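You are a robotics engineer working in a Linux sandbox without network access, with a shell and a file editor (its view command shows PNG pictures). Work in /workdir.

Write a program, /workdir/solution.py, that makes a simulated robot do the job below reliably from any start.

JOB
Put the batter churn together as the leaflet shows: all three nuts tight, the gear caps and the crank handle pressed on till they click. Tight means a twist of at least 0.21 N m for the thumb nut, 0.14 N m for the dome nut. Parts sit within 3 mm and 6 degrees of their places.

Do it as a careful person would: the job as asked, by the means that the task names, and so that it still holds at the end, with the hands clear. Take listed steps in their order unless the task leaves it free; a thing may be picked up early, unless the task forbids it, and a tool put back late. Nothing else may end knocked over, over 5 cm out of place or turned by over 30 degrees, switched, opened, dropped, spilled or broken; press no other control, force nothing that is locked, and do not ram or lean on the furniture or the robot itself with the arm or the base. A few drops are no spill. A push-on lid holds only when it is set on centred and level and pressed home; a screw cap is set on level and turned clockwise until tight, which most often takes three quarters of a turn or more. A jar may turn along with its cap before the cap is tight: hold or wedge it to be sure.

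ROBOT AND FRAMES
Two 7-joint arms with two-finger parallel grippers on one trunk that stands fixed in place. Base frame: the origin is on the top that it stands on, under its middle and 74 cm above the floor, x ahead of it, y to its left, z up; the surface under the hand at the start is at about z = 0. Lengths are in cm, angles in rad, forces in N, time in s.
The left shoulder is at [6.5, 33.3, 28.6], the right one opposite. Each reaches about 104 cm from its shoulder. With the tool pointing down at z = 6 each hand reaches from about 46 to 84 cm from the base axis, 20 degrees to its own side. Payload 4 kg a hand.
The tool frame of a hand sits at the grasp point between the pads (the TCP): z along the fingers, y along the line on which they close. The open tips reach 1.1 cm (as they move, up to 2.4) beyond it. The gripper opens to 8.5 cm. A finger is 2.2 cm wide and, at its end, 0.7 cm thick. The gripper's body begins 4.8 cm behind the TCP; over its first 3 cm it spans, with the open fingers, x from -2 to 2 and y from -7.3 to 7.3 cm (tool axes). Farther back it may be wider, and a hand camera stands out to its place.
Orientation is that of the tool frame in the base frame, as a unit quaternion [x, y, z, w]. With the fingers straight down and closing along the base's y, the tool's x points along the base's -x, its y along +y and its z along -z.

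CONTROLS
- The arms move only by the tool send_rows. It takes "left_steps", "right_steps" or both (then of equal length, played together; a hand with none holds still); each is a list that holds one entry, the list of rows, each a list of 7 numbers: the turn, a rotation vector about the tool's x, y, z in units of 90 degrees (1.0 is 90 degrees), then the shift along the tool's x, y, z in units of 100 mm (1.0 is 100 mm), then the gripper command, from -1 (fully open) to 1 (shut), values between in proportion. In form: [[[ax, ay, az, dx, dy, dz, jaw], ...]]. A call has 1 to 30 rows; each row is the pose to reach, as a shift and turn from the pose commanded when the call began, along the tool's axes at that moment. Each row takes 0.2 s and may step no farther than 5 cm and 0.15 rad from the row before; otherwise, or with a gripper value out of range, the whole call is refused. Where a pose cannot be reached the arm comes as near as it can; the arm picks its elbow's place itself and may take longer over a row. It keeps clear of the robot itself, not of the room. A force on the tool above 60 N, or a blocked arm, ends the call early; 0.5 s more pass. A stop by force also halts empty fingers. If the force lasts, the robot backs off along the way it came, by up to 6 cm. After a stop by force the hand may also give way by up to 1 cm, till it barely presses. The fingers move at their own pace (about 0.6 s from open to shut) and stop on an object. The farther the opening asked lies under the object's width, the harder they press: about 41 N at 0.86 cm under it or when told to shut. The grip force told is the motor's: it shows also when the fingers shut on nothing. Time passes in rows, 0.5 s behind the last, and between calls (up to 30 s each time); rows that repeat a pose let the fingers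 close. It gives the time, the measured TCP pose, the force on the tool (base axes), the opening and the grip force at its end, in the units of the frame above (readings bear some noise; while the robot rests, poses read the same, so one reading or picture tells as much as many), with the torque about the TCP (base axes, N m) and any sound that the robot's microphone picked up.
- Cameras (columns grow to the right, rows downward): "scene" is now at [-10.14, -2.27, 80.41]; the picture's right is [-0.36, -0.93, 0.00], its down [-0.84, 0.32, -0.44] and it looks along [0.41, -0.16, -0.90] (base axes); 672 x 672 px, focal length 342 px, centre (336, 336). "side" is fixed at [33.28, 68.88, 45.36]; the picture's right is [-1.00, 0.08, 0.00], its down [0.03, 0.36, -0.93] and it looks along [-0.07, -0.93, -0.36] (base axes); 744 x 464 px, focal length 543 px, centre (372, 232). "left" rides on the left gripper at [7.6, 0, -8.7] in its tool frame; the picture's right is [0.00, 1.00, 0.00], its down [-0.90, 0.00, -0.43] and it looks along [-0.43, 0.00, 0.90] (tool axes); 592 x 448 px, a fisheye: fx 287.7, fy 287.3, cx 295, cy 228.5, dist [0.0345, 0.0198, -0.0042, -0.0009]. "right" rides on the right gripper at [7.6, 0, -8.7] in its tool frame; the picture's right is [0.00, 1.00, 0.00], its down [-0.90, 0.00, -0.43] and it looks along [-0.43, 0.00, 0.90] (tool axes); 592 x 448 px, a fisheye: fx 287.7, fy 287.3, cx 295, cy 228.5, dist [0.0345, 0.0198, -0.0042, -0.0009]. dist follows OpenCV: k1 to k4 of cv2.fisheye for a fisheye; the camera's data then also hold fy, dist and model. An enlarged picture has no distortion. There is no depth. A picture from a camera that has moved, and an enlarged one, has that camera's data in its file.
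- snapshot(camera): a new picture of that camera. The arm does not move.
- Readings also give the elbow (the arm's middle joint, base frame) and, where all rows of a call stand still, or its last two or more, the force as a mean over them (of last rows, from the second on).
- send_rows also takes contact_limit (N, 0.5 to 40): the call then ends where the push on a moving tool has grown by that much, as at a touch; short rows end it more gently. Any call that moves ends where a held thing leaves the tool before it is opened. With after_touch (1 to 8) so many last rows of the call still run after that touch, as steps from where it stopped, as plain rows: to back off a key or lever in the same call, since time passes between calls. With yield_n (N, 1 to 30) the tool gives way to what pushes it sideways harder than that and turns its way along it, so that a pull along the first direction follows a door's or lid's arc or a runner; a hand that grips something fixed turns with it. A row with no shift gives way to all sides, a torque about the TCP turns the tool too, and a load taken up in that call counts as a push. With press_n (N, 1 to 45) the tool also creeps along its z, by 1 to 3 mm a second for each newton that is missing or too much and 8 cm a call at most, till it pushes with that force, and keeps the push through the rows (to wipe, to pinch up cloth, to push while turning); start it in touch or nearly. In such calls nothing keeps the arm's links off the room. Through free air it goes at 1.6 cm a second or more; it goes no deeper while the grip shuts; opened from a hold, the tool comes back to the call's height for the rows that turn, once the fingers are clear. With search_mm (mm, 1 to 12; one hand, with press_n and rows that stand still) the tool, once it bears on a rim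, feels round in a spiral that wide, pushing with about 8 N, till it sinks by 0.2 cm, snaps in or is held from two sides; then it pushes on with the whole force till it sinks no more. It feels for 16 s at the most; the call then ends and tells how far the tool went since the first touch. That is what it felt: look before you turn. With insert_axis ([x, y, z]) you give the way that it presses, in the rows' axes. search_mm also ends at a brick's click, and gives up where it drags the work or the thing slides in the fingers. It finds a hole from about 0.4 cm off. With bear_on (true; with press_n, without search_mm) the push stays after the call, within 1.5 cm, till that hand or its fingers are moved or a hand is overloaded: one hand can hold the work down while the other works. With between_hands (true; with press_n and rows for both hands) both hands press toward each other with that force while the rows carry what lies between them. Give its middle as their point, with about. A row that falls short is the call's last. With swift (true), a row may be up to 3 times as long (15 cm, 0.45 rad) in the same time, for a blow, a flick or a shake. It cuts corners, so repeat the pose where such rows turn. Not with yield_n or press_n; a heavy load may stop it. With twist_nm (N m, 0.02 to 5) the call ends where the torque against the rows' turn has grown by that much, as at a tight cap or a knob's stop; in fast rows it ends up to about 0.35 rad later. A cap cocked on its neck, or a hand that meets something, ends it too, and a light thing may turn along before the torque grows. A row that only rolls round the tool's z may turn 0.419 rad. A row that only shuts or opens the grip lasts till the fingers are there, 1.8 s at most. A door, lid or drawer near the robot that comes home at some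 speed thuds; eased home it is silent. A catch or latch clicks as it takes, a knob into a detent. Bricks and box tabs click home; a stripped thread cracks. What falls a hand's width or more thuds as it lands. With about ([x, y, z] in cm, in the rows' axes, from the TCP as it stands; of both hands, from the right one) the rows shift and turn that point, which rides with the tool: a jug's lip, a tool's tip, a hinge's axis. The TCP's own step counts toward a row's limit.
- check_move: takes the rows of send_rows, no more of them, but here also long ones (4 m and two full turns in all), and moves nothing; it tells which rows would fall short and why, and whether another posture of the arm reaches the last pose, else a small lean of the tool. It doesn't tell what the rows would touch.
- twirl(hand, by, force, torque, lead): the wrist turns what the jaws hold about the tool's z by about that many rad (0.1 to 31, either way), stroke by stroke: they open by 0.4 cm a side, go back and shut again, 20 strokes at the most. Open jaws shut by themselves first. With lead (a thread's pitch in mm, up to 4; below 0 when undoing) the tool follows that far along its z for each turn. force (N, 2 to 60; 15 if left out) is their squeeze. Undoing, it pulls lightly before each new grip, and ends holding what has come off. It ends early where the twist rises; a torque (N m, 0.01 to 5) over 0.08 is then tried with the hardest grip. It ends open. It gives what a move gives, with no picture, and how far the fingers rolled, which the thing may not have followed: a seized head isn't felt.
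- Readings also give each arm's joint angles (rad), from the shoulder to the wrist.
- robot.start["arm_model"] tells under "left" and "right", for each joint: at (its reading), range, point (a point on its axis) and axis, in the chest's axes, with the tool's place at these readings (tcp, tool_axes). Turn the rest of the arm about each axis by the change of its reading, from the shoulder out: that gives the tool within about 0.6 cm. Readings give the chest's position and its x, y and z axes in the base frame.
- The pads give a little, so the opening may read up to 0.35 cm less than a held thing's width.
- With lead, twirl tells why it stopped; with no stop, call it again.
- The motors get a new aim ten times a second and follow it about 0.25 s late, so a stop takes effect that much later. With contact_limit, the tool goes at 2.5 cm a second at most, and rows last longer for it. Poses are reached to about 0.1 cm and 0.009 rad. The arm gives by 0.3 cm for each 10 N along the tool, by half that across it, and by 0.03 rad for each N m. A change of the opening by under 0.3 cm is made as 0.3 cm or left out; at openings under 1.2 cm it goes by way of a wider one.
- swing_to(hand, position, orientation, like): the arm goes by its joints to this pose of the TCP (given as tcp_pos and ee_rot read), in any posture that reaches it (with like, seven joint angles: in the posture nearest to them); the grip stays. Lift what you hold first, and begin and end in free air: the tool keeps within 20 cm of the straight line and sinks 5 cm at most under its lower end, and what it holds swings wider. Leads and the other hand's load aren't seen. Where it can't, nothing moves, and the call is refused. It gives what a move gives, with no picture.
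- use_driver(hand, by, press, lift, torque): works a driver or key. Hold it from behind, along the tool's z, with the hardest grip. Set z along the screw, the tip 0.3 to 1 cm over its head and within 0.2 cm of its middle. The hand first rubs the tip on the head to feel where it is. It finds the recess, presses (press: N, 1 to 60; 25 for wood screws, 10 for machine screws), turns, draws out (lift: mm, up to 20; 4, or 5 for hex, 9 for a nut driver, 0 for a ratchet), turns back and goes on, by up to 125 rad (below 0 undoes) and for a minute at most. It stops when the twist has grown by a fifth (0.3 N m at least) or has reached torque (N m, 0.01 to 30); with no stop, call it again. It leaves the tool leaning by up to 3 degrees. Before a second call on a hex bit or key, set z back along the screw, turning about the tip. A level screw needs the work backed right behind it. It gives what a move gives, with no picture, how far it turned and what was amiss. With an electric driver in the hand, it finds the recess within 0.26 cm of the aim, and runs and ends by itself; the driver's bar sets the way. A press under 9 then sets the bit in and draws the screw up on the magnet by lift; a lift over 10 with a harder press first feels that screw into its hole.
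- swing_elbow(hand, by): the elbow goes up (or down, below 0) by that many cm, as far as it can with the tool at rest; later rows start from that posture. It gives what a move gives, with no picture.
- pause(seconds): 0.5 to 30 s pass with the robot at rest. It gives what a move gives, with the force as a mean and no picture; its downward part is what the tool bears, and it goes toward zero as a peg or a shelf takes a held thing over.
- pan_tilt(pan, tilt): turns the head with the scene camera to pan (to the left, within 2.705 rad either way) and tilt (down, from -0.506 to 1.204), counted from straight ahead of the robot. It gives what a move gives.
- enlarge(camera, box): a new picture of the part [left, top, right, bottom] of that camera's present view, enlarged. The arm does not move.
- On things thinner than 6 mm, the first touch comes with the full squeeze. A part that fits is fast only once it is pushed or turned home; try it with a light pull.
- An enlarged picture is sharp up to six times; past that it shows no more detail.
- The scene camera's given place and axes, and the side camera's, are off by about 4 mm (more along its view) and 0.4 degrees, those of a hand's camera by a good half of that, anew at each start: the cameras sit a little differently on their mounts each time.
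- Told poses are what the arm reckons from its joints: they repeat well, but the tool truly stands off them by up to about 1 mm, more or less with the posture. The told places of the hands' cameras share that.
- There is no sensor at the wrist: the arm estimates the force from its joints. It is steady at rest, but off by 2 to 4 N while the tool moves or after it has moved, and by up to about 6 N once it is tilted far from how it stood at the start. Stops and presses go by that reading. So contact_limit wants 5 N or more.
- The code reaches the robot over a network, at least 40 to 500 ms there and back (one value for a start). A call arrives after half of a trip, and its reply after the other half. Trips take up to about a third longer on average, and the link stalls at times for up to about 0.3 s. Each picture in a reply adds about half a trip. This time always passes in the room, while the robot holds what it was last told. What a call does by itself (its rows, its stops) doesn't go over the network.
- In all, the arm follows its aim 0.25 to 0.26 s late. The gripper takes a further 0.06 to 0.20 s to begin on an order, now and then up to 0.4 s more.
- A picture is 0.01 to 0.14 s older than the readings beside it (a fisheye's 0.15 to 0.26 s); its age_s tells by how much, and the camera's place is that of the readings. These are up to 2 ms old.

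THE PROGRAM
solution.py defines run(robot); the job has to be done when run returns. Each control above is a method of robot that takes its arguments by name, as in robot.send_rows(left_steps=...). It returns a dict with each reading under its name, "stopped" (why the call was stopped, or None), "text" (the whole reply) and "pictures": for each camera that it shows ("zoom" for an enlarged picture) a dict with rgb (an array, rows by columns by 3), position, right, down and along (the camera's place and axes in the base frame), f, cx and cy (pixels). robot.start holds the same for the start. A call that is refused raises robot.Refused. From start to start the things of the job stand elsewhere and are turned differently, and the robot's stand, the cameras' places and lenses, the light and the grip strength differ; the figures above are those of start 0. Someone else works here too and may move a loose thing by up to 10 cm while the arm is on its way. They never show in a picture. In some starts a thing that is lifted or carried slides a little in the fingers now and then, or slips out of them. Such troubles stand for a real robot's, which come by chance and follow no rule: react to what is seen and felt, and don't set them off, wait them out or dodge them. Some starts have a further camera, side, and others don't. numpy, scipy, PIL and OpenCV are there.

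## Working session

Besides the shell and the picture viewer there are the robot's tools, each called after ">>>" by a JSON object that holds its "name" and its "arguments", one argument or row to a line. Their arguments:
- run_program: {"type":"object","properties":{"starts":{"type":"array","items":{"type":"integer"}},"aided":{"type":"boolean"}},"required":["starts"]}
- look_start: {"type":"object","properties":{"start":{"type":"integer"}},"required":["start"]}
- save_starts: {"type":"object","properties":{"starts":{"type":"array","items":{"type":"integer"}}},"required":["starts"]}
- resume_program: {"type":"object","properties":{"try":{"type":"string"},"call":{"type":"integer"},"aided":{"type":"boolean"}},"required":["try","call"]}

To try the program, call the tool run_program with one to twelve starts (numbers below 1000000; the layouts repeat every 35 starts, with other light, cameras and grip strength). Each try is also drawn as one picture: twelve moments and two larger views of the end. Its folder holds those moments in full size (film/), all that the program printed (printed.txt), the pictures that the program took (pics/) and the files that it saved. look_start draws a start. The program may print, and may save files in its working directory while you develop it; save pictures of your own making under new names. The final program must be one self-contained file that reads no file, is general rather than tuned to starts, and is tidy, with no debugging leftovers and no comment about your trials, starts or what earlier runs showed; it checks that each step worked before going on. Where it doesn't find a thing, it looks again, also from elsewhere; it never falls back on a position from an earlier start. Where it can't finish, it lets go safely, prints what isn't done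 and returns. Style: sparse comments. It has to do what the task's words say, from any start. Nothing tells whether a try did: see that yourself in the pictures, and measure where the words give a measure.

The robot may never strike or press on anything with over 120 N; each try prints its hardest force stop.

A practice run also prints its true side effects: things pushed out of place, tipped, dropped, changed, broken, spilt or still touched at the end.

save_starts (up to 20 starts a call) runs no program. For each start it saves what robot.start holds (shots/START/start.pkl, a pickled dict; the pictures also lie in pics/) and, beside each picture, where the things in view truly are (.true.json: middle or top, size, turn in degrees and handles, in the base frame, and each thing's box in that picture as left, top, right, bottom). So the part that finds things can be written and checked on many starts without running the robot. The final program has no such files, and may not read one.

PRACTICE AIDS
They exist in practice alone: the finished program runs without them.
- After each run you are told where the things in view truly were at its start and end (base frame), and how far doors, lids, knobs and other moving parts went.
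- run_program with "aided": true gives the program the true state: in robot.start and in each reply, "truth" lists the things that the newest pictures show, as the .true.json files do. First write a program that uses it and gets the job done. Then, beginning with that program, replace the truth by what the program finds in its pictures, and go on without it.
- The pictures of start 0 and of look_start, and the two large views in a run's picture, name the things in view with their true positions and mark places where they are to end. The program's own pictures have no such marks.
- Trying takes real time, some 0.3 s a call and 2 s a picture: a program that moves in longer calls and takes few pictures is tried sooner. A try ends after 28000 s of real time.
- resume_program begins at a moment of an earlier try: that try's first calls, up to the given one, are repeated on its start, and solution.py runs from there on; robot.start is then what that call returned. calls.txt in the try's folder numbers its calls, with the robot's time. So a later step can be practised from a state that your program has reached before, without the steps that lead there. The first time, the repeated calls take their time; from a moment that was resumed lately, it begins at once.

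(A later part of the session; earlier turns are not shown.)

```bash
cd /workdir && cat src/h_job.py
```

```text
# ---------------------------------------------------------------- picking and placing

APPROACH_SLACK, HOME = 1.7, 0.28
OFFSETS = np.array([(x, y, z) for x, y, _ in lattice(7, 3.5) if np.hypot(x, y) < 8 for z in (0, 1.5, 3, 5.5, 8.5, 12)])
STILL = np.zeros((8, 6))

Plan = collections.namedtuple("Plan", "cost hand thing grasp width")


def raised(pose, height, axis=UP):
    return frame(height * axis) @ pose


def released(width):
    return max(width + 0.65, 1.25)


def backed(kind, pose, tool):
    """The tool drawn back till its fingers are off a part."""
    points = apply(inverse(tool) @ pose, kind.shape.cloud)
    return tool @ shift(z=points[(abs(points[:, :2]) < (1.3, 3)).all(1), 2].min(initial=1.5) - 3.0)


def pad_end(grasp, width):
    """How low on a part the pads reach."""
    return apply(grasp, [(x, 0, tip_reach(width)) for x in (-1.1, 1.1)])[:, 2].min()


def matched(pose, like, keys):
    """The pose turned about its z, as far as the part's symmetry allows, to lie nearest to another."""
    angle = yaw_of(inverse(pose) @ like)
    return pose @ turn(UP, angle - wrap(angle, 2 * PI / keys) if keys else angle)


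def differs(a, b, distance, angle):
    change = six_of(inverse(a) @ b)
    return np.linalg.norm(change[:3]) > distance or np.linalg.norm(change[3:]) > angle


class Planner:
    """Finds out how a thing can be taken and left, with the other arm parked."""

    def __init__(self, worker, thing):
        self.thing, self.kind, self.known, self.chance = thing, thing.kind, {}, worker.chance
        self.spaces = {hand: worker.space_alone(hand, [thing]) for hand in worker.hands}

    def easiest(self, hand, poses, grasp, opening, rise):
        """The cost of the best tool pose for a grasp on the thing in one of some poses, and that tool pose."""
        key = hand.side, poses[0].tobytes(), grasp.tobytes(), opening
        if key in self.known:
        space, options, best = self.spaces[hand], [], (np.inf, None)
        for pose, twin in itertools.product(poses, self.kind.symmetries):
            tool = pose @ twin @ grasp
            joints = hand.linkage.solve(tool, 0.35) if tool[2, 2] < -0.25 else None
            if joints is not None:
                lean = PI - tilt_of(tool)
                cost = 1.2 * lean + 0.6 * lean ** 2 + 3 * tool[2, 1] ** 2 + 0.12 * joints[6] ** 2 + 0.1 * joints[4] ** 2
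                options.append((cost + self.chance(), tool, joints, pose))
        for cost, tool, joints, pose in sorted(options, key=lambda option: option[0]):
            if cost >= best[0]:
                break
            gap = space.gap(joints, opening, tool)
            if gap > 0.1:
                gap = min(gap, space.reach(backed(self.kind, pose, tool), opening)[1], space.reach(raised(tool, rise), opening)[1])
            cost += 3 * max(0, 1.0 - gap) ** 2 + 12 * max(0, 0.4 - gap)
            if gap > 0.1 and cost < best[0]:
                best = cost, tool
        self.known[key] = best
        return best

    def leaving(self, hand, seat, grasp, width):
        if seat.host and pad_end(grasp, width) < 0:
            return np.inf, None
        return self.easiest(hand, [seat.pose @ way for way in seat.ways], grasp, released(width), seat.entry + 3)

    def plan(self, pose, seat, grasps):
        """The best way to take the thing from a pose to a seat (or just to grip it), if there is one."""
        kind, best = self.kind, None
        rise = next(iter(self.spaces.values())).way_out(apply(pose, kind.shape.cloud))
        for grasp, hand in itertools.product(grasps, self.spaces):
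            if best and seat and seat.host and best.cost < 1.2 * (PI - tilt_of(grasp.pose)) * (1 + pose[2, 2]):
                continue
            cost, tool = self.easiest(hand, [kind.levelled(pose)], grasp.pose, grasp.width + APPROACH_SLACK, rise)
            if tool is not None:
                cost += 0.5 * (grasp.pose[2, 0] < -0.01) + (self.leaving(hand, seat, grasp.pose, grasp.width)[0] if seat else 0)
                if cost < (best.cost if best else np.inf):
                    best = Plan(cost, hand, self.thing, inverse(pose) @ tool, grasp.width)
        return best

    def direct(self, pose, seat):
        """A plan that brings the thing to its seat in one go."""
        kind = self.kind
        for grasps in (kind.usual, kind.steep + ([] if kind.twins else kind.low_grasps(pose))):
            plan = self.plan(pose, seat, grasps)
            if plan and plan.cost < 9:
                return plan
        return None


class Handler(Worker):
    def stations(self, hand, hover, points, opening, without, height):
        """A far tool pose, about that much over the hover, and a near one, from which the points show in two directions."""
        space, cover, middle = Space(self.scene, hand), self.scene.cover(without, points.mean(0)), points.mean(0)
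        screen = finger_shape(opening) + (hand.load.kind.shape.moved(hand.grip) if hand.load else Shape())
        eye, options = hand.mount[:3, 3], []
        for offset in OFFSETS:
            pose = frame(offset) @ hover
            local = apply(inverse(pose), points)
            seen = hand.lens.shows(local, 25) & ~screen.hides(local, eye, -0.1) & ~cover.hides(points, apply(pose, eye))
            options.append((seen.mean() + 0.3 * self.chance(), offset, unit(apply(pose, eye) - middle), pose))

        def best(merit, toward):
            for option in sorted(options, key=lambda option: merit(*option[:3]), reverse=True):
                if space.reach(option[3], opening, hand.load_points)[1] > 0.5 or not option[1].any():
                    if space.straight(option[3], toward, opening, hand.load_points) > least:
                        return option
            raise Trouble("there is no room to look")

        least = min(0.3, space.reach(hover, opening, hand.load_points)[1] - 0.1)
        near = best(lambda seen, offset, sight: seen - 0.035 * np.linalg.norm(offset), hover)
        far = best(lambda seen, offset, sight: seen + min(np.arccos(min(1, sight @ near[2])), 0.6) + 0.3 * sight[2]
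                   + 0.12 * min(offset[2], height) - 0.015 * np.linalg.norm(offset), near[3])
        return far[3], near[3]

    def sight(self, plan):
        """Looks at a thing from two places on the way to it, and notes its pose."""
        hand, thing, kind = plan.hand, plan.thing, plan.thing.kind
        expected, opening, model = thing.pose, plan.width + APPROACH_SLACK, kind.model(thing.pose)
        self.park(hand.other)
        marks = apply(expected, (kind.outline if model is kind.shape else model).edges[::4, 0])
        far, near = self.stations(hand, backed(kind, expected, expected @ plan.grasp), marks, opening, [thing], 5.5)
        hand.open(opening)
        self.travel(hand, far)
        if thing.fitted and self.track(hand):
            raise Trouble("the churn has moved")
        cover, views = self.scene.cover([thing], thing.middle), hand.inspect(expected, kind.spots + (0, 0, 0, 0.8))
        fit = recognise(kind, views, [expected], 1.2, 0.2, cover, LOOSE if tilt_of(expected) > 0.05 else None)
        dbg('far', kind.name, views and views[0].n, round(fit.score, 2), fit.count, six_of(inverse(expected) @ fit.pose))
        if fit.score > 0.3:
            if differs(expected, matched(fit.pose, expected, kind.keys), 1.2, 0.3):
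                thing.pose = fit.pose
                raise Trouble(f"the {kind.name} has moved")
            hand.move(frame(fit.pose[:3, 3] - expected[:3, 3]) @ near)
            last = hand.inspect(fit.pose, kind.spots)
            fit = self.scene.refine(thing, views + last, fit.pose, cover)
            check = Fit(model, last, fit.pose, 0.1 * np.array(LOOSE), 0.1, cover) if last else fit
            dbg('near', last and last[-1].n, round(fit.score, 2), fit.count, round(check.score, 2), fit.pose[:3, 3], 'tilt', round(tilt_of(fit.pose), 3))
            if fit.score > Scene.LIKELY and check.score > 0.65 * fit.score:
                thing.pose = fit.pose
                if fit.pose[:3, 2] @ expected[:3, 2] < 0.92:
                    raise Trouble(f"the {kind.name} lies otherwise")
                return matched(fit.pose, expected, kind.keys) @ plan.grasp
        self.scene.letdowns.append(thing)
        raise Lost(thing, "is not where it was")

    @staticmethod
    def enclose(plan, tool):
        """Brings the open fingers round a thing."""
        hand, thing = plan.hand, plan.thing
        hand.move(backed(thing.kind, thing.pose, tool))
        hand.way_back = hand.aim, plan.width + APPROACH_SLACK
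        if hand.move(tool, 0.4, contact_limit=9):
            raise Lost(thing, "has something in the way of the fingers")

    @staticmethod
    def back_off(hand):
        (pose, opening), hand.way_back = hand.way_back, None
        if hand.opening < opening - 0.3:
            hand.open(opening)
        hand.move(pose @ shift(z=-1), 0.8)

    def take(self, plan):
        hand, thing, tool = plan.hand, plan.thing, self.sight(plan)
        self.enclose(plan, tool)
        hand.open(0)
        dbg('grip', hand.opening)
        if not max(0.5 * plan.width, plan.width - 0.45) < hand.opening < plan.width + 0.45:
            raise Lost(thing, "is not rightly in the fingers")
        hand.load, hand.span, hand.way_back = thing, plan.width, None
        hand.grip = shift(y=-(inverse(hand.pose) @ tool)[1, 3]) @ inverse(hand.pose) @ thing.pose
        self.lift(hand)

    def lift(self, hand, least=4.5):
        rise = Space(self.scene, hand).way_out(apply(hand.pose, hand.load_points), least)
        if rise and hand.move(raised(hand.aim, rise), 0.5, contact_limit=20):
            raise Trouble(f"the {hand.load.kind.name} is caught")

    @staticmethod
    def gauge(hand):
        """Measures how the load sits in the fingers; a change is believed only where it fits clearly better."""
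        kind, pads = hand.load.kind, hand.pose @ shift(z=1.5)
        if kind is BEATER:
            on_corners = hand.opening > 0.85
            hand.grip = hand.grip @ turn(UP, np.arctan2(hand.grip[1, 1], hand.grip[1, 0]) + on_corners * PI / 4)
        views, held = hand.inspect(hand.pose @ hand.grip, kind.spots + (0, 0, 0, 0.4)), shift(z=-1.5) @ hand.grip
        shape, level = kind.shape.moved(held), unit(np.cross(pads[:3, 1], UP))
        slides = np.array([aside * level - drop * UP for aside in np.linspace(-0.3, 0.3, 7)
                           for drop in np.arange(-0.5, kind.top - kind.hold[1], 0.1)])
        ways = rolls(Y, *np.linspace(-0.4, 0.4, 21))
        if kind in (BRIDGE, SMALL_GEAR):
            ways += [held @ spin @ inverse(held) for spin in rolls(UP, *np.linspace(-0.6, 0.6, 40))]
        fits = [Fit(shape, views, pads, (0.01, 0.03, 0.005, 0.003, 0.002, 0.01), 0.1),
                Fit(shape, views, pads, (0.1, 0.06, 0.02, 0.02, 0.03, 0.04), 0.25),
                locate(shape, views, [pads @ way for way in ways], slides, 0.1, (0.1, 0.06, 0.1, 0.02, 0.05, 0.04), keep=6)]
        fit = fits[np.argmax([fit.score + fit.weakest - doubt for fit, doubt in zip(fits, (0, 0.08, 0.24))])]
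        dbg('held', views[0].n, ' '.join(f'{f.score * 100:.0f}/{f.weakest * 100:.0f}' for f in fits), fits.index(fit), six_of(inverse(pads) @ fit.pose) * 10, 'grip', six_of(hand.grip).round(3).tolist())
        if fit.score < 0.3:
            raise Trouble(f"the {kind.name} has shifted in the fingers")
        hand.grip = inverse(hand.pose) @ fit.pose @ held

    def track(self, hand):
        """Checks where the churn stands now; returns whether it has moved."""
        foot, view = self.scene.one(FOOT), hand.glance()
        parts = [thing for thing in self.scene.things if thing.fitted]
        large = [thing for thing in parts if thing.kind in LARGE]
        shape = sum((thing.body for thing in parts if thing in large or thing.kind is THUMB_NUT), Shape()).moved(inverse(foot.pose))
        for thing in parts:
            shape.solids += [] if thing in large else thing.body.moved(inverse(foot.pose)).solids
        if hand.load:
            view.screen = view.screen + hand.load.kind.shape.moved(hand.pose @ hand.grip)
        spread = (0.5, 0.5, 0.05, 0.002, 0.002, 0.05)
        fit = Fit(shape, [view], foot.pose, spread, 0.5)
        dbg('track', view.n, round(fit.score, 2), fit.count, six_of(inverse(foot.pose) @ fit.pose) * 10)
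        if fit.count < 30:
            return False
        if fit.score < 0.45:
            poses = [frame(spot) @ foot.pose @ turn(UP, yaw) for spot in lattice(8, 8) for yaw in np.arange(-PI / 2, PI / 2, 0.08)]
            other = locate(shape, [view], poses, lattice(4, 0.5), 0.5, spread, keep=8)
            dbg('retrack', round(other.score, 2), other.count, six_of(inverse(foot.pose) @ other.pose) * 10)
            if other.score > fit.score + 0.15 and other.count > 110:
                fit = other
        if fit.score < 0.35:
            raise Lost(foot, "does not show where it was")
        before = foot.pose
        motion = upright((*fit.pose[:2, 3], before[2, 3]), yaw_of(fit.pose)) @ inverse(before)
        for thing in parts:
            thing.pose = motion @ thing.pose
        return differs(before, foot.pose, 0.5, 0.04)

    def find_churn(self):
        for hand in self.lookouts(self.scene.one(FOOT).middle):
            with contextlib.suppress(Lost):
                return self.track(hand)
        raise Trouble("the churn is not to be seen")

    def respin(self, hand, thing):
        """Measures how a fitted part that spins freely stands now; returns whether it has turned."""
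        kind, before = thing.kind, thing.pose
        views = hand.inspect(before, kind.spots)
        cover = self.scene.cover([thing, hand.load]) + hand.load.kind.shape.moved(hand.pose @ hand.grip)
        fit = spun(kind, views, before, (0.1, 0.1, 0.03, 0.02, 0.05, 0.05), cover)
        dbg('respin', views and views[0].n, round(fit.score, 2), fit.count, six_of(inverse(before) @ fit.pose) * 10)
        if fit.score > 0.3 and fit.count > 35:
            thing.pose = frame(before[:3, 3], (turn(UP, yaw_of(fit.pose) - yaw_of(before)) @ before)[:3, :3])
        return differs(before, thing.pose, 1, 0.15)

    def line_up(self, hand, seat):
        """Brings the load over its seat; returns the load's pose once seated."""
        thing, kind = hand.load, hand.load.kind
        marks = seat.marks.edges[:, 0]
        marks = marks[(np.linalg.norm(marks[:, None] - seat.spots[:, :3], axis=-1) < 0.7 * seat.spots[:, 3]).any(1)]
        top = max(part.pose[2, 3] + part.kind.top for part in self.scene.things if part.fitted)
        for _ in range(4):
            before, goal = seat.pose, Planner(self, thing).leaving(hand, seat, inverse(hand.grip), hand.span)[1]
            if goal is None:
                self.set_down(hand)
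                raise Lost(thing, "had to be put down")
            sitting, hover = inverse(before) @ goal @ hand.grip, raised(goal, seat.entry + 0.6, seat.axis)
            far, near = self.stations(hand, hover, apply(before, marks[::len(marks) // 40 + 1]), hand.opening,
                                      [thing, seat.host], max(3, top + 1.5 - apply(hover, hand.load_points)[:, 2].min()))
            self.travel(hand, far)
            if self.track(hand) or seat.host.kind in SMALL and kind is not CAP and self.respin(hand, seat.host):
                continue
            place = seat.pose
            views = hand.inspect(place, seat.spots)
            hand.move(frame(place[:3, 3] - before[:3, 3]) @ near, 1.5)
            views += hand.inspect(place, seat.spots)
            for view in views:
                view.screen = view.screen + kind.shape.moved(view.tool @ hand.grip)
            fit = locate(seat.marks, views, [place], lattice(0.42, 0.06), 0.06, (0.3, 0.3, 0.08, 0.002, 0.002, 0.05),
                         self.scene.cover([thing, seat.host], place[:3, 3]))
            dbg('seat', views[0].n, round(fit.score, 2), fit.count, six_of(inverse(place) @ fit.pose) * 10)
            if fit.score < 0.33:
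                continue
            seated, grip = fit.pose @ sitting, hand.grip
            hand.move(raised(seated @ inverse(grip), seat.entry + 0.6, seat.axis), 1.0)
            self.gauge(hand)
            if not differs(inverse(grip), inverse(hand.grip), 0.3, 0.06):
                hand.settle(raised(seated @ inverse(hand.grip), seat.entry + 0.35, seat.axis))
                return seated
        raise Trouble(f"the {kind.name} cannot be brought over its place")

    @staticmethod
    def lower(hand, goal, height, pace, axis=UP, limit=7):
        """Goes straight down to a height over the goal; returns whether it touched something before."""
        return hand.pose[2, 3] > goal[2, 3] + height + 0.05 and hand.move(raised(goal, height, axis), pace, contact_limit=limit)

    def insert(self, hand, goal, seat):
        """Lowers the load into its seat, feeling for the way in if it is held up; returns whether it is home."""
        hand.heard, down = "", (-seat.axis @ goal[:3, :3]).tolist()
        legs = [(seat.entry - 1.2, 0.09), (1.5, 0.35)] * (seat.entry > 3) + [(-0.3, 0.09)]
        any(self.lower(hand, goal, height, pace, seat.axis) for height, pace in legs)
        dbg('lowered', round(hand.pose[2, 3] - goal[2, 3], 2), (hand.pose - goal)[:2, 3] * 10)
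        for _ in range(2):
            height = hand.pose[2, 3] - goal[2, 3]
            if height > min(seat.play, HOME):
                hand.rows(STILL, press_n=10, search_mm=3, insert_axis=down)
                dbg('searched', round(hand.pose[2, 3] - goal[2, 3], 2), (hand.pose - goal)[:2, 3] * 10)
                if hand.pose[2, 3] - goal[2, 3] > height - 0.15:
                    break
        if hand.pose[2, 3] - goal[2, 3] > seat.play:
            return False
        for force in (16, 25, 36) * seat.clicks:
            if not hand.clicked:
                hand.rows(STILL, press_n=force, insert_axis=down)
        return hand.clicked or not seat.clicks

    def let_go(self, hand):
        thing, hand.load = hand.load, None
        thing.pose = hand.pose @ hand.grip
        hand.way_back = backed(thing.kind, thing.pose, hand.aim), released(hand.span)
        self.back_off(hand)

    def confirm(self, hand, thing, seated):
        """Looks whether a part sits as meant; if not, notes how it does sit."""
        kind, cover = thing.kind, self.scene.cover([thing], thing.middle)
        views = hand.inspect(seated, kind.spots)
        fit = spun(kind, views, seated, (0.06, 0.06, 0.2, 0.02, 0.02, 0.06), cover)
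        seated = matched(seated, fit.pose, 0)
        tries = [raised(seated, z) @ turn(heading(k * PI / 4), tilt) for z in np.arange(0, 2.5, 0.4)
                 for k, tilt in [(0, 0), *itertools.product(range(8), (0.06, 0.15, 0.25))]]
        askew = locate(kind.shape, views, tries, lattice(0.6, 0.2), 0.2, LOOSE, cover, 6)
        dbg('confirm', views[0].n, round(fit.score, 2), round(askew.score, 2), fit.count, six_of(inverse(seated) @ fit.pose) * 10, fit.pose[:3, 3])
        fit = askew if askew.score > fit.score + 0.15 or fit.score < 0.33 else fit
        rise = apply(fit.pose - seated, kind.shape.cloud)[:, 2].max()
        if fit.score > 0.33 and rise < 0.45 and not differs(seated, fit.pose, 0.33, 0.1):
            return fit.pose
        thing.pose = fit.pose
        raise Trouble(f"the {kind.name} does not sit in its place")

    def bare_places(self, thing, lay):
        """Seats just over the bare table for a thing held in some way, the handiest first."""
        kind, (far, right) = thing.kind, self.scene.walls
        others = cKDTree(np.r_[self.scene.points([thing]), self.scene.clutter][:, :2])
        spots = lattice(60, 3) + (36, 0, 0)
        spots = spots[(spots[:, 0] > 17) & (spots[:, 0] < far - 8) & (abs(spots[:, 1] - right - 60) < 50)]
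        room = others.query(spots[:, :2])[0] - kind.radius
        tray = self.scene.one(TRAY)
        if tray:
            room[(abs(apply(inverse(tray.pose), spots)[:, :2]) < TRAY.size).all(1)] = 0
        order = np.argsort(np.linalg.norm(spots - (thing.middle + (38, 0, 0)) / 2, axis=1) - 3 * np.minimum(room, 8))
        for spot, way in itertools.product(spots[order][room[order] > 2][:60:3], turns(8 if kind.folds or abs(lay[2, 2]) < 0.99 else 1)):
            held, settled = (frame(spot - apply(pose, kind.middle) * (1, 1, 0)) @ kind.grounded(pose)
                             for pose in (way @ lay, way @ kind.lays[0]))
            yield Seat(None, raised(held, 1.0), sag=inverse(raised(held, 1.0)) @ settled)

    def set_down(self, hand, places=()):
        """Lays the load on the table: at one of these places, or else wherever there is room."""
        thing, planner = hand.load, Planner(self, hand.load)
        anywhere = (place for lay in (*thing.kind.lays, hand.pose @ hand.grip) for place in self.bare_places(thing, lay))
        for place in itertools.chain(places, anywhere):
            goal = planner.leaving(hand, place, inverse(hand.grip), hand.span)[1]
            if goal is None or cKDTree(self.scene.clutter).query(place.pose[:3, 3] * (1, 1, 0))[0] < 3:
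                continue
            self.travel(hand, raised(goal, 2.5))
            self.lower(hand, goal, 0.3, 0.4) or self.lower(hand, goal, -1.3, 0.1, limit=6)
            if hand.pose[2, 3] - goal[2, 3] < 0.4:
                return self.let_go(hand)
            self.scene.clutter = np.r_[self.scene.clutter, apply(goal, hand.load_points) * (1, 1, 0)]
            self.lift(hand)
        raise Trouble(f"there is no room to put the {thing.kind.name} down")

    def restage(self, planner, seat):
        """Sets a thing upright or moves it to where it is easier to take; returns whether there was a way."""
        thing, kind = planner.thing, planner.kind
        grasps = [grasp for grasp in kind.usual + kind.steep + kind.low_grasps(thing.pose) if planner.plan(thing.pose, None, [grasp])]
        for lay in (*kind.lays, thing.pose) if grasps else ():
            firsts = ((planner.plan(thing.pose, place, grasps), place) for place in self.bare_places(thing, lay))
            ways = ((first, planner.direct(place.pose @ place.sag, seat), place) for first, place in firsts if first)
            options = list(itertools.islice((way for way in ways if way[1]), 10))
            if options:
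                first, second, place = min(options, key=lambda way: way[0].cost + way[1].cost)
                dbg('===== stage', kind.name, first.hand.side, round(first.cost, 2), round(second.cost, 2), 'w', first.width, 'lean', round(PI - tilt_of(thing.pose @ first.grasp), 2), 'lay', round(tilt_of(lay), 2), thing.middle, place.pose[:3, 3])
                self.take(first)
                self.set_down(first.hand, [place])
                self.search(thing, -thing.kind.radius)
                return True
        return False

    def drag(self, planner):
        """Draws a thing into the open with the shut fingers pressed on top of it; returns whether there was a way."""
        thing, spaces = planner.thing, planner.spaces
        points, top = thing.body.cloud, apply(thing.pose, thing.kind.mark)
        top[2] = points[np.linalg.norm((points - top)[:, :2], axis=1) < 1.2, 2].max()
        way = max((4.5 * heading(k * PI / 8) for k in range(16)),
                  key=lambda way: self.chance() + sum(spaces[self.left].room(points + share * way) for share in (0.2, 0.5, 1)))
        for lean, aside, spin, hand in itertools.product((0, 0.35, -0.35), (0, 0.1), turns(12), spaces):
            tool = frame(top + aside * way) @ spin @ pinch(0, 0, lean)
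            if all(spaces[hand].straight(tool, frame(step) @ tool, 0) > 0.05 for step in (way, 6 * UP)):
                dbg('===== drag', thing.kind.name, hand.side, top, way, lean, aside)
                tool = self.sight(Plan(0, hand, thing, inverse(thing.pose) @ tool, -APPROACH_SLACK))
                hand.move(raised(tool, 1.0))
                if self.lower(hand, tool, -0.7, 0.1):
                    steps = [np.r_[share * way @ tool[:3, :3], 0, 0, 0] for share in np.clip(np.linspace(-0.4, 1, 22), 0, 1)]
                    hand.rows(steps, press_n=8, insert_axis=(-tool[2, :3]).tolist())
                hand.move(raised(hand.aim, 4), 0.8)
                self.search(thing, 4)
                return True
        return False

    def choose(self, kind, seat):
        """A plan for a loose thing of the kind; one is first moved if no hand can do it in one go."""
        for _ in range(5):
            if not self.scene.loose(kind):
                self.explore(kind)
            planners = sorted((Planner(self, thing) for thing in self.scene.loose(kind)), key=lambda planner: self.dice.random())
            plans = [plan for plan in (planner.direct(planner.thing.pose, seat) for planner in planners) if plan]
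            if plans:
                return min(plans, key=lambda plan: plan.cost + 10 * max(0, Scene.SURE - plan.thing.score))
            if not any(self.restage(planner, seat) for planner in planners) and not any(map(self.drag, planners)):
                self.scene.letdowns.append(planners[0].thing)
                raise Lost(planners[0].thing, "seems to lie where no hand can take it")
        raise Trouble(f"the {kind.name} lies awkwardly")

    def fit(self, kind, seat):
        """Takes a part, unless a hand holds one already, and puts it into its seat."""
        hand = next((hand for hand in self.hands if hand.load), None)
        if not hand:
            plan = self.choose(kind, seat)
            dbg('=====', kind.name, plan.hand.side, round(plan.cost, 2), 'lean', round(PI - tilt_of(plan.grasp), 2), plan.thing.middle)
            hand = plan.hand
            self.take(plan)
            self.gauge(hand)
            if pad_end(inverse(hand.grip), hand.span) > 0.7 * kind.top + 0.3 * kind.hold[1]:
                self.lower(hand, plan.thing.pose @ inverse(hand.grip), -0.3, 0.2)
                self.let_go(hand)
                raise Lost(plan.thing, "had slid to the ends of the fingers")
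        thing = hand.load
        for _ in range(3):
            seated = self.line_up(hand, seat)
            if self.insert(hand, seated @ inverse(hand.grip), seat):
                break
            self.lift(hand)
        else:
            raise Trouble(f"the {kind.name} does not go home")
        self.let_go(hand)
        found = seated if seat.clicks else self.confirm(hand, thing, seated @ seat.sag)
        thing.pose = upright((*(found if kind is BRIDGE else seat.pose)[:2, 3], seat.pose[2, 3]), yaw_of(found)) @ seat.sag
        thing.fitted, thing.score, seat.part = True, 1.0, thing
        return thing
```

```bash
cd /workdir && cat src/i_run.py && cat src/z_debug.py src/x_chaos.py && cat g10.py g9.py g11.py lib.py build.sh
```

```text
# ---------------------------------------------------------------- the job

TRIES = 12
THREAD_PITCH_MM = 1.5


class Assembler(Handler):
    def clear_hands(self, keep=False):
        """After a mishap: gets the fingers out of the things, and puts down what is held unless it is to be kept."""
        for hand in self.hands:
            if hand.way_back:
                self.back_off(hand)
            if hand.load:
                self.lift(hand, 0)
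                if not keep:
                    thing = hand.load
                    self.set_down(hand)
                    thing.score = 0.0

    def persist(self, step, *arguments):
        """Does a step, setting things right and trying again when it goes wrong."""
        lost = None
        for self.failures in range(TRIES):
            try:
                if self.failures:
                    self.clear_hands(keep=self.failures % 3 > 0 and (not lost or lost.fitted))
                if lost and not lost.fitted:
                    self.search(lost)
                elif lost:
                    self.find_churn()
                lost = None
                return step(*arguments)
            except Trouble as trouble:
                print(f"Trouble: {trouble}")
                dbg('TROUBLE', trouble)
                lost = trouble.thing if isinstance(trouble, Lost) else lost
        raise Trouble(f"it went wrong {TRIES} times")

    def grip_plan(self, part, grasps):
        plan = Planner(self, part).plan(part.pose, None, grasps)
        if not plan:
            raise Trouble(f"no hand reaches the {part.kind.name}")
        dbg('===== at', part.kind.name, plan.hand.side, round(plan.cost, 2))
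        return plan

    def square_up(self, wiper, seat):
        """Sees that a wiper stands square in its slot; shutting the fingers on it sets it right."""
        for _ in range(3):
            plan = self.grip_plan(wiper, WIPER.usual)
            self.sight(plan)
            squared = matched(seat.pose, wiper.pose, 2)
            askew, wiper.pose = abs(yaw_of(inverse(squared) @ wiper.pose)), squared
            dbg('askew', round(askew, 3))
            if askew < 0.06:
                return
            self.enclose(plan, squared @ plan.grasp)
            plan.hand.open(plan.width - 0.4)
            self.back_off(plan.hand)
        raise Trouble("a wiper stays askew")

    def tighten(self, nut, height, torque):
        """Runs a nut down its thread to that height and tightens it."""
        kind, place = nut.kind, nut.pose
        plan = self.grip_plan(nut, kind.grasps((0,)))
        hand, tool = plan.hand, self.sight(plan)
        self.enclose(plan, tool)
        lowest = tool[2, 3] - nut.pose[2, 3] + height
        tight, rolled = False, 0.0
        while not tight and rolled < 55:
            reply = hand.call("twirl", hand=hand.side, by=31, force=15, torque=torque, lead=THREAD_PITCH_MM)
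            tight, rolled = "torque asked" in (reply["stopped"] or ""), rolled + max(reply.get("fingers rolled", 0), 5)
            if reply["stopped"] and not tight:
                break
            if not tight and hand.pose[2, 3] < lowest:
                hand.move(raised(hand.pose, lowest - hand.pose[2, 3] + 0.1))
        hand.way_back = raised(hand.aim, 2.5), 0
        self.back_off(hand)
        seated = upright((*nut.pose[:2, 3], height), yaw_of(nut.pose))
        tries = [raised(seated, z) @ twin for z in np.arange(0, 1, 0.1) for twin in kind.twins or [np.eye(4)]]
        fit = locate(kind.shape, hand.inspect(seated, kind.spots), tries, np.zeros((1, 3)), 0.08,
                     (0.03, 0.03, 0.2, 0.01, 0.01, 0.1), self.scene.cover([nut]))
        dbg('tightened', tight, round(rolled, 1), round(fit.score, 2), (fit.pose - seated)[:3, 3] * 10)
        nut.pose = upright((*place[:2, 3], max(height, fit.pose[2, 3])), yaw_of(fit.pose))
        if not tight or fit.score > 0.33 and fit.pose[2, 3] > height + HOME:
            raise Trouble(f"the {kind.name} is not tight on its seat")

    def fasten(self, kind, seat, height, torque):
        nut = seat.part or self.fit(kind, seat)
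        try:
            self.tighten(nut, height, torque)
        except Lost as lost:
            if lost.thing is nut:
                nut.fitted, seat.part = False, None
            raise

    def put(self, kind, host, offset, entry, spots, **options):
        part = self.persist(self.fit, kind, Seat(host, offset, entry, spots, **options))
        checkpoint(self, kind.name.replace(' ', '') + str(sum(t.fitted for t in self.scene.all(kind))))
        return part

    def screw_on(self, kind, bridge, x, z, thread, marks, torque):
        seat = Seat(bridge, shift(x, 0, z + thread), 0.35, [(0, 0, -0.2, 1.8)], marks.moved(shift(z=-thread)), play=0.17)
        self.persist(self.fasten, kind, seat, bridge.pose[2, 3] + z, torque)
        checkpoint(self, 'tight' + str(sum(t.fitted for t in self.scene.all(kind))) + kind.name[0])

    def assemble(self):
        """Follows the leaflet, telling each step when it is done."""
        self.draw_back()
        self.persist(self.explore, FOOT)
        for hand in (self.right, self.left):
            self.persist(self.calibrate, hand)
        foot = self.scene.one(FOOT)
        foot.fitted = True
        checkpoint(self, 'calib')
        yield "foot"
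        self.put(BOWL, foot, shift(z=BOWL_Z), 1.0, FOOT.spots - (0, 0, BOWL_Z, 0))
        yield "bowl"
        bridge = self.put(BRIDGE, foot, shift(z=BRIDGE_TOP), 2.3, FOOT.spots - (0, 0, BRIDGE_TOP, 0))
        yield "bridge"
        for x in (POST_X, -POST_X):
            self.screw_on(THUMB_NUT, bridge, x, 0, 0.8, stud_shape(), 0.3)
        yield "thumb nuts"
        slots = [shift(x, 0, 0.1) for x in (SLOT_X + 0.04, -SLOT_X - 0.04)]
        wipers = [self.put(WIPER, bridge, slot, 7.3, [(0, 0, 0, 3)]) for slot in slots]
        yield "wipers"
        beaters = [self.put(BEATER, bridge, shift(x), 8.85, [(0, 0, 0, 3.2)]) for x in (BEATER_X, -BEATER_X)]
        yield "beaters"
        for beater in beaters:
            self.put(SMALL_GEAR, beater, shift(z=GEAR_Z), 2.45, [(0, 0, 1.2, 2.8)])
        yield "small gears"
        for beater in beaters:
            self.put(CAP, beater, shift(z=CAP_Z), 0.65, [(0, 0, 0.3, 1.8)], clicks=True)
        for wiper, slot in zip(wipers, slots):
            self.persist(self.square_up, wiper, Seat(bridge, slot))
        yield "gear caps"
        gear = self.put(LARGE_GEAR, bridge, shift(z=GEAR_Z), 5.5, [(0, 0, 4.5, 2.5), (0, 0, 0, 2.5)])
        yield "large gear"
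        lengthwise = [way for way in turns(4) if abs((inverse(bridge.pose) @ gear.pose @ way)[0, 0]) > 0.7]
        crank = self.put(CRANK, gear, shift(z=CRANK_Z - GEAR_Z), 2.1, [(0, 0, 0.5, 3.2)], ways=lengthwise,
                         sag=shift(z=0.08) @ turn(Y, 0.07))
        yield "crank arm"
        self.screw_on(DOME_NUT, bridge, 0, DOME_Z, 0.6, spindle_tip_shape(), 0.2)
        yield "dome nut"
        self.put(HANDLE, crank, shift(CRANK_REACH, 0, CRANK_THICK), 1.4, [(0, 0, 1.2, 1.6)], marks=crank_pin_shape(), clicks=True)
        yield "crank handle"

    def withdraw(self):
        self.persist(self.clear_hands)
        for hand in self.hands:
            self.persist(self.park, hand)


STEPS = ["foot", "bowl", "bridge", "thumb nuts", "wipers", "beaters", "small gears", "gear caps", "large gear",
         "crank arm", "dome nut", "crank handle"]


def run(robot):
    assembler, done = Assembler(robot), []
    try:
        for step in assembler.assemble():
            done.append(step)
        print("The churn is assembled.")
    except Trouble as trouble:
        print(f"Stopped, as {trouble}. Not done: {', '.join(step for step in STEPS if step not in done)}.")
    try:
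        assembler.withdraw()
    except Trouble:
        print("The hands could not be parked.")

# ======== development harness (not part of the final file)
import pickle, time, traceback, sys
_L = open('log.txt', 'w'); _T0 = time.time()
np.set_printoptions(precision=2, suppress=True, linewidth=200, legacy='1.25')
def dbg(*a): print(*a, file=_L, flush=True)
class _Spy:
    def __init__(s, robot): s.r = robot; s.start = robot.start; s.Refused = robot.Refused; s.n = 0; s.pics = 0
    def __getattr__(s, name):
        def f(**k):
            side = k.get('hand') or k.get('camera') or ('left' if 'left_steps' in k else 'right' if 'right_steps' in k else '')
            opt = {a: b for a, b in k.items() if a not in ('left_steps', 'right_steps', 'hand', 'camera', 'orientation', 'like', 'position', 'box')}
            try: r = getattr(s.r, name)(**k)
            except s.r.Refused as e:
                dbg('   REFUSED', name, side, k.get('position'), e); raise
            s.n += 1
            extra = [l for l in r['text'].split('\n') if not l.startswith(('time_s', 'left_', 'right_', 'chest', 'head', 'left joints', 'right joints', 'truth'))]
            if name in ('enlarge', 'snapshot'): s.pics += 1; _moves(r); return r
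            if name == 'pause' and not extra: return r
            _moves(r)
            h = side or 'left'; st = k.get(h + '_steps')
            dbg(f"   #{s.n} t{r.get('time_s', 0):.0f} {h[0]} {name[:5]}", f"{len(st[0])}r j{st[0][-1][6]:.2f}" if st else '', opt or '', r.get(h + '_tcp_pos'), 'F', r.get(h + '_force'), 'w', r.get(h + '_grip_width'), r.get(h + '_gripper_force'),
                ('J',r.get(h+'_joint angles'),'T',r.get(h+'_ft_torque')) if name=='twirl' or 'twist_nm' in k else '', ('STOP ' + str(r['stopped']).replace('the force on the tool changed by as much as was asked; the commanded pose now lies on the row\'s line, as far along as the tool got','touch').replace('stopped in ','')) if r['stopped'] else '', ' | '.join(e for e in extra if e != r['stopped'] and not e.startswith('stopped')))
            return r
        return f
_seen={}; _W=[]; _held={}; _TF=open('truth.txt','w')
from scipy.optimize import linear_sum_assignment as _lsa
def _moves(r):
    try: _moves_(r)
    except Exception as e: dbg('HARNESS',repr(e))
def _moves_(r):
    T=r.get('truth') or []
    n=_W[0].left.robot.n if _W else 0
    for name in {t['name'] for t in T}:
        now=[t for t in T if t['name']==name]; old=_seen.setdefault(name,[])
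        pairs=list(zip(*_lsa(np.array([[np.linalg.norm(np.subtract(t['centre'],u['centre'])) for u in old] for t in now])))) if old else []
        for i,t in enumerate(now):
            if i not in [a for a,b in pairs]: old.append(dict(t))
        for i,j in pairs:
            t,u=now[i],old[j]; c=np.array(t['centre']); d=np.linalg.norm(c-u['centre'])
            if d>3 and len(old)<2 and name in ('wire beater','bowl wiper','small gear','gear cap','thumb nut'): old.append(dict(t)); continue
            h=next((h for w in _W for h in w.hands if h.load and _TN.get(h.load.kind.name,h.load.kind.name)==name and (np.linalg.norm(h.read('tcp_pos')-u['centre'])<h.load.kind.radius+4.5 or u.get('held')) and u is min(old,key=lambda o:np.linalg.norm(apply(h.pose@h.grip,h.load.kind.middle)-o['centre'])-50*o.get('held',0))),None)
            if h:
                P=frame(r[h.side+'_tcp_pos'],Rotation.from_quat(r[h.side+'_ee_rot']).as_matrix()) if h.side+'_tcp_pos' in r else h.pose; rel=apply(inverse(P),c)
                if u.get('held') and d>0.05 and np.linalg.norm(rel-u['rel'])>0.3: dbg('SLIDE',n,name,u['rel'],'->',rel,'at',c,t['yaw'],t['tilt']); u['rel']=rel
                if not u.get('held'): u['rel']=rel
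                u['held']=True
            elif u.get('held'): u['held']=False; dbg('LEFT',n,name,t['centre'],t['yaw'],t['tilt'])
            if d>0.16 or abs(t['tilt']-u['tilt'])>1 or abs(wrap(t['yaw']-u['yaw'],360))>1 or h:
                if not h and (d>0.16 or abs(t['tilt']-u['tilt'])>1 or abs(wrap(t['yaw']-u['yaw'],360))>1): dbg('TRUTH',n,name,u['centre'],u['yaw'],u['tilt'],'->',t['centre'],t['yaw'],t['tilt'])
                print(n,name,t['centre'],t['yaw'],t['tilt'],file=_TF,flush=True)
                u.update(t)
_WI=Worker.__init__
def _wi(s,robot): _WI(s,robot); _W[:]=[s]
Worker.__init__=_wi
_TN={'foot':'churn foot','bowl':'steel mixing bowl','bridge':'churn bridge','wiper':'bowl wiper','beater':'wire beater'}
def report(scene, T, kind=None):
    if kind is FOOT: return
    for t in scene.loose(kind) if kind else scene.things:
        c=[u for u in T if u['name']==_TN.get(t.kind.name,t.kind.name)]; e=''
        if c:
            u=min(c,key=lambda u:np.linalg.norm(u['centre']-t.middle)); e=f"err {t.middle-u['centre']} tilt {np.degrees(tilt_of(t.pose)):.0f}/{u['tilt']} yaw {np.degrees(yaw_of(t.pose)):.0f}/{u['yaw']}"
        dbg((' FOUND' if kind else ' R') if not c or np.linalg.norm(t.middle-u['centre'])<1.2 or t.kind is LEAFLET else 'TRUTH-MISS',t.kind.name,t.middle.round(1),round(t.score,2),e)
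    if not kind: dbg('walls',scene.walls)
_pick=[]
_V=View.__init__
def _vi(s,picture,tool,mount,opening,arms=None):
    _V(s,picture,tool,mount,opening,arms); s.raw=(picture,tool,mount,opening); s.n=len(_pick); _pick.append(1)
    if _KEEP:
        import os; os.makedirs('v',exist_ok=True)
        p=dict(picture); p['rgb']=cv2.imencode('.jpg',picture['rgb'],[1,95])[1]; pickle.dump((p,tool,mount,opening,arms and arms.solids),open(f'v/{s.n}.pkl','wb'))
View.__init__=_vi
_KEEP=True
_run = run
def run(robot):
    spy = _Spy(robot)
    global _START
    _START = robot.start
    try: _run(spy)
    except Exception:
        dbg(''.join(l for l in traceback.format_exc().splitlines(True)[-9:] if '^^' not in l)); print(traceback.format_exc().splitlines()[-1])
    for w in _W: checkpoint(w,'end')
    dbg('real', round(time.time() - _T0), 'cpu', round(time.process_time()), 'calls', spy.n, 'pics', spy.pics)
_KINDS={k.name:k for k in LARGE+SMALL+(RACK,LEAFLET)}
def checkpoint(w,name):
    if name=='calib' and _seen: report(w.scene,[u for v in _seen.values() for u in v])
    r=w.left.robot; dbg('CHECKPOINT',name,'call',r.n,'real',round(time.time()-_T0))
    pickle.dump(([(t.kind.name,t.pose,t.score,t.fitted) for t in w.scene.things],w.scene.right_wall,[(h.mount,h.jaw) for h in w.hands],{k:v for k,v in w.left.readings.items() if k not in('pictures',)},_START,w.scene.clutter),open(f'ck_{name}.pkl','wb'))
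def restore(robot,cls,path):
    things,wall,hands,readings,start,*rest=pickle.load(open('/workdir/runs/'+path,'rb'))
    global _START
    _START=start; robot.start={**start,**readings,**{k:v for k,v in robot.start.items() if k!='pictures'}}
    w=cls(robot); w.scene.right_wall=wall
    if rest: w.scene.clutter=rest[0]
    for n,p,s,f in things: t=Thing(_KINDS[n],p,s); t.fitted=f; w.scene.things.append(t)
    for h,(m,j) in zip(w.hands,hands): h.mount,h.jaw=m,j
    return w

_P={'wiper':0.35,'gear cap':0.35,'crank handle':0.55,'dome nut':0.55,'crank arm':0.45,'large gear':0.35,'small gear':0.2,'thumb nut':0.15,'beater':0.15,'bridge':0.25,'bowl':0.1}
_take=Handler.take; _C={}
def _chaos_take(s,plan):
    _take(s,plan)
    rng=_C.setdefault('rng',np.random.default_rng(int(abs(_START['left_tcp_pos'][0]*100+_START['right_tcp_pos'][1]*1000))))
    h,k=plan.hand,plan.thing.kind.name
    if k not in _C and rng.random()<_P[k]:
        _C[k]=1; up=rng.uniform(0,7); t=raised(h.aim,up)@turn(Y,rng.uniform(-.15,.15))
        if Space(s.scene,h).reach(t,h.opening,h.load_points)[1]>0.3: h.move(t)
        dbg('TRUTH CHAOS drop',k,round(up,1))
        load,h.load=h.load,None; h.open(h.span+1.5); h.load=load; h.open(0)
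Handler.take=_chaos_take
exec(open('g9.py').read().split("if __name__=='__main__':\n    ims")[0])
import sys
OUT=[]
def dbg(*a): OUT.append(a)
for s in sys.argv[1:]:
    run='025_start'+s; L=open(f'runs/{run}/log.txt').read().split('\n')
    for l in L:
        if not l.startswith('held'): continue
        n=int(l.split()[1]); h=case(run,n); old=np.array(l.split(' grip')[0].rsplit('[',1)[1].strip('] ').split(),float)
        try: Handler.gauge(h); e=''
        except Trouble: e='FAIL'
        o=OUT[-1]
        if e or abs(o[4][:3]-old[:3]).max()>0.9 or abs(o[4][3:]-old[3:]).max()>0.35: print(s,n,h.load.kind.name[:8],o[2],o[3],o[4].round(1),'old',old.round(1),e,flush=True)
exec(open('g7.py').read().split("if __name__")[0])
import re
def case(run,n):
    L=open(f'runs/{run}/log.txt').read().split('\n'); i=next(i for i,l in enumerate(L) if l.startswith(f'held {n} '))
    head=next(l for l in L[i::-1] if l.startswith('=====')); name,side=re.match(r'===== (?:stage )?(.*) (left|right)',head).groups()
    kind={k.name:k for k in SMALL+LARGE}[name]; v=vs(run,side,range(n,min(n+len(kind.spots),10000))) if kind is BRIDGE else vs(run,side,[n])
    v=[x for x in v if np.allclose(x.tool,v[0].tool,atol=0.02)]
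    op=float(re.search(r' w (\S+)',next(l for l in L[i::-1] if ' w ' in l and l.startswith('   #')))[1])
    h=H(kind,v,twist(np.array(eval(L[i].split('grip ')[1]))),op); h.span=kind.hold[0]
    return h
if __name__=='__main__':
    ims=[]
    for run,n in (('025_start50',228),('025_start39',106),('025_start39',114),('025_start53',96)):
        h=case(run,n); k=h.load.kind; ims.append(crop(h.v[-1],k.shape,h.pose@h.grip,min(k.radius,5.5)+0.4,380))
    save(ims,4)
exec(open('g9.py').read().split("if __name__=='__main__':\n    ims")[0])
def dbg(*a): pass
ims=[]
for s,n in ((50,166),(41,122),(45,133),(50,178)):
    h=case(f'025_start{s}',n); v=h.v[0]; g=h.grip; a=crop(v,WIPER.shape,h.pose@g,3.6,640,at=apply(h.pose@g,(0,0,-0.8)))[:,200:440]
    Handler.gauge(h); b=crop(v,WIPER.shape,h.pose@h.grip,3.6,640,at=apply(h.pose@g,(0,0,-0.8)))[:,200:440]
    ims+=[a,b]; print(six_of(g),v.size,v.scale(h.pose[:3,3]))
save(ims[:6],6)
import glob,pickle,json
from PIL import Image
for _f in sorted(glob.glob('/workdir/src/[a-i]_*.py')): exec(compile(open(_f).read(),_f,'exec'))
np.set_printoptions(precision=2,suppress=True,linewidth=170)
from tr import truth
def views_of(run):
    return [(s,View(p,T,MOUNT,8.5),q) for s,p,T,q in pickle.load(open(run+'/survey.pkl','rb'))]
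def draw(view,shape,pose,im=None,col=(0,255,255),gain=1.3):
    im=np.clip(view.rgb*gain,0,255).astype(np.uint8) if im is None else im
    for u in view.sight(shape,pose)[1]: cv2.circle(im,(int(u[0]*16),int(u[1]*16)),14,col,-1,cv2.LINE_AA,4)
    return im
def save(ims,cols,w=None,name='m'):
    ims=[cv2.resize(m,(w,int(m.shape[0]*w/m.shape[1])),interpolation=cv2.INTER_AREA) if w else m for m in ims]
    h=max(m.shape[0] for m in ims); w=max(m.shape[1] for m in ims); W=np.zeros((h*((len(ims)+cols-1)//cols),w*cols,3),np.uint8)
    for i,m in enumerate(ims): W[i//cols*h:i//cols*h+m.shape[0],i%cols*w:i%cols*w+m.shape[1]]=m
    Image.fromarray(W).save(f'/workdir/pics/{name}.png')
def dbg(*a): pass
def V(run,n):
    p,tool,mount,opening,arms=pickle.load(open(f'/workdir/runs/{run}/v/{n}.pkl','rb')); p['rgb']=cv2.imdecode(p['rgb'],1)
    a=Shape(); a.solids=arms or []
    return View(p,tool,mount,opening,a)
def allV(run): 
    import os
    return {n:V(run,n) for n in range(2,len(os.listdir(f'/workdir/runs/{run}/v')))}
def crop(view,shape,pose,r,size=300,gain=1.4,cover=None,at=None):
    c=apply(pose,(shape.cloud.min(0)+shape.cloud.max(0))/2) if at is None else at; u=view.project(c[None])[0]; k=size/2/(r*view.scale(c))
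    im=cv2.warpAffine(np.clip(view.rgb*gain,0,255).astype(np.uint8),np.array([[k,0,size/2-k*u[0]],[0,k,size/2-k*u[1]]]),(size,size),flags=cv2.INTER_CUBIC)
    for p in (view.sight(shape,pose,cover)[1]-u)*k+size/2: cv2.circle(im,(int(p[0]*16),int(p[1]*16)),14,(0,255,255),-1,cv2.LINE_AA,4)
    return im
class _R:
    Refused=Exception
def offline(path):
    things,wall,hands,readings,start,*rest=pickle.load(open('/workdir/runs/'+path,'rb'))
    r=_R(); r.start={**start,**readings}; w=globals().get('Assembler',Handler)(r); w.scene.right_wall=wall
    K={k.name:k for k in LARGE+SMALL+(RACK,LEAFLET)}
    if rest: w.scene.clutter=rest[0]
    for n,p,s,f in things: t=Thing(K[n],p,s); t.fitted=f; w.scene.things.append(t)
    for h,(m,j) in zip(w.hands,hands): h.mount,h.jaw=m,j
    return w
cd /workdir; cat src/[a-i]_*.py "$@" src/z_debug.py > solution.py; python -c "import ast;ast.parse(open('solution.py').read())"
```

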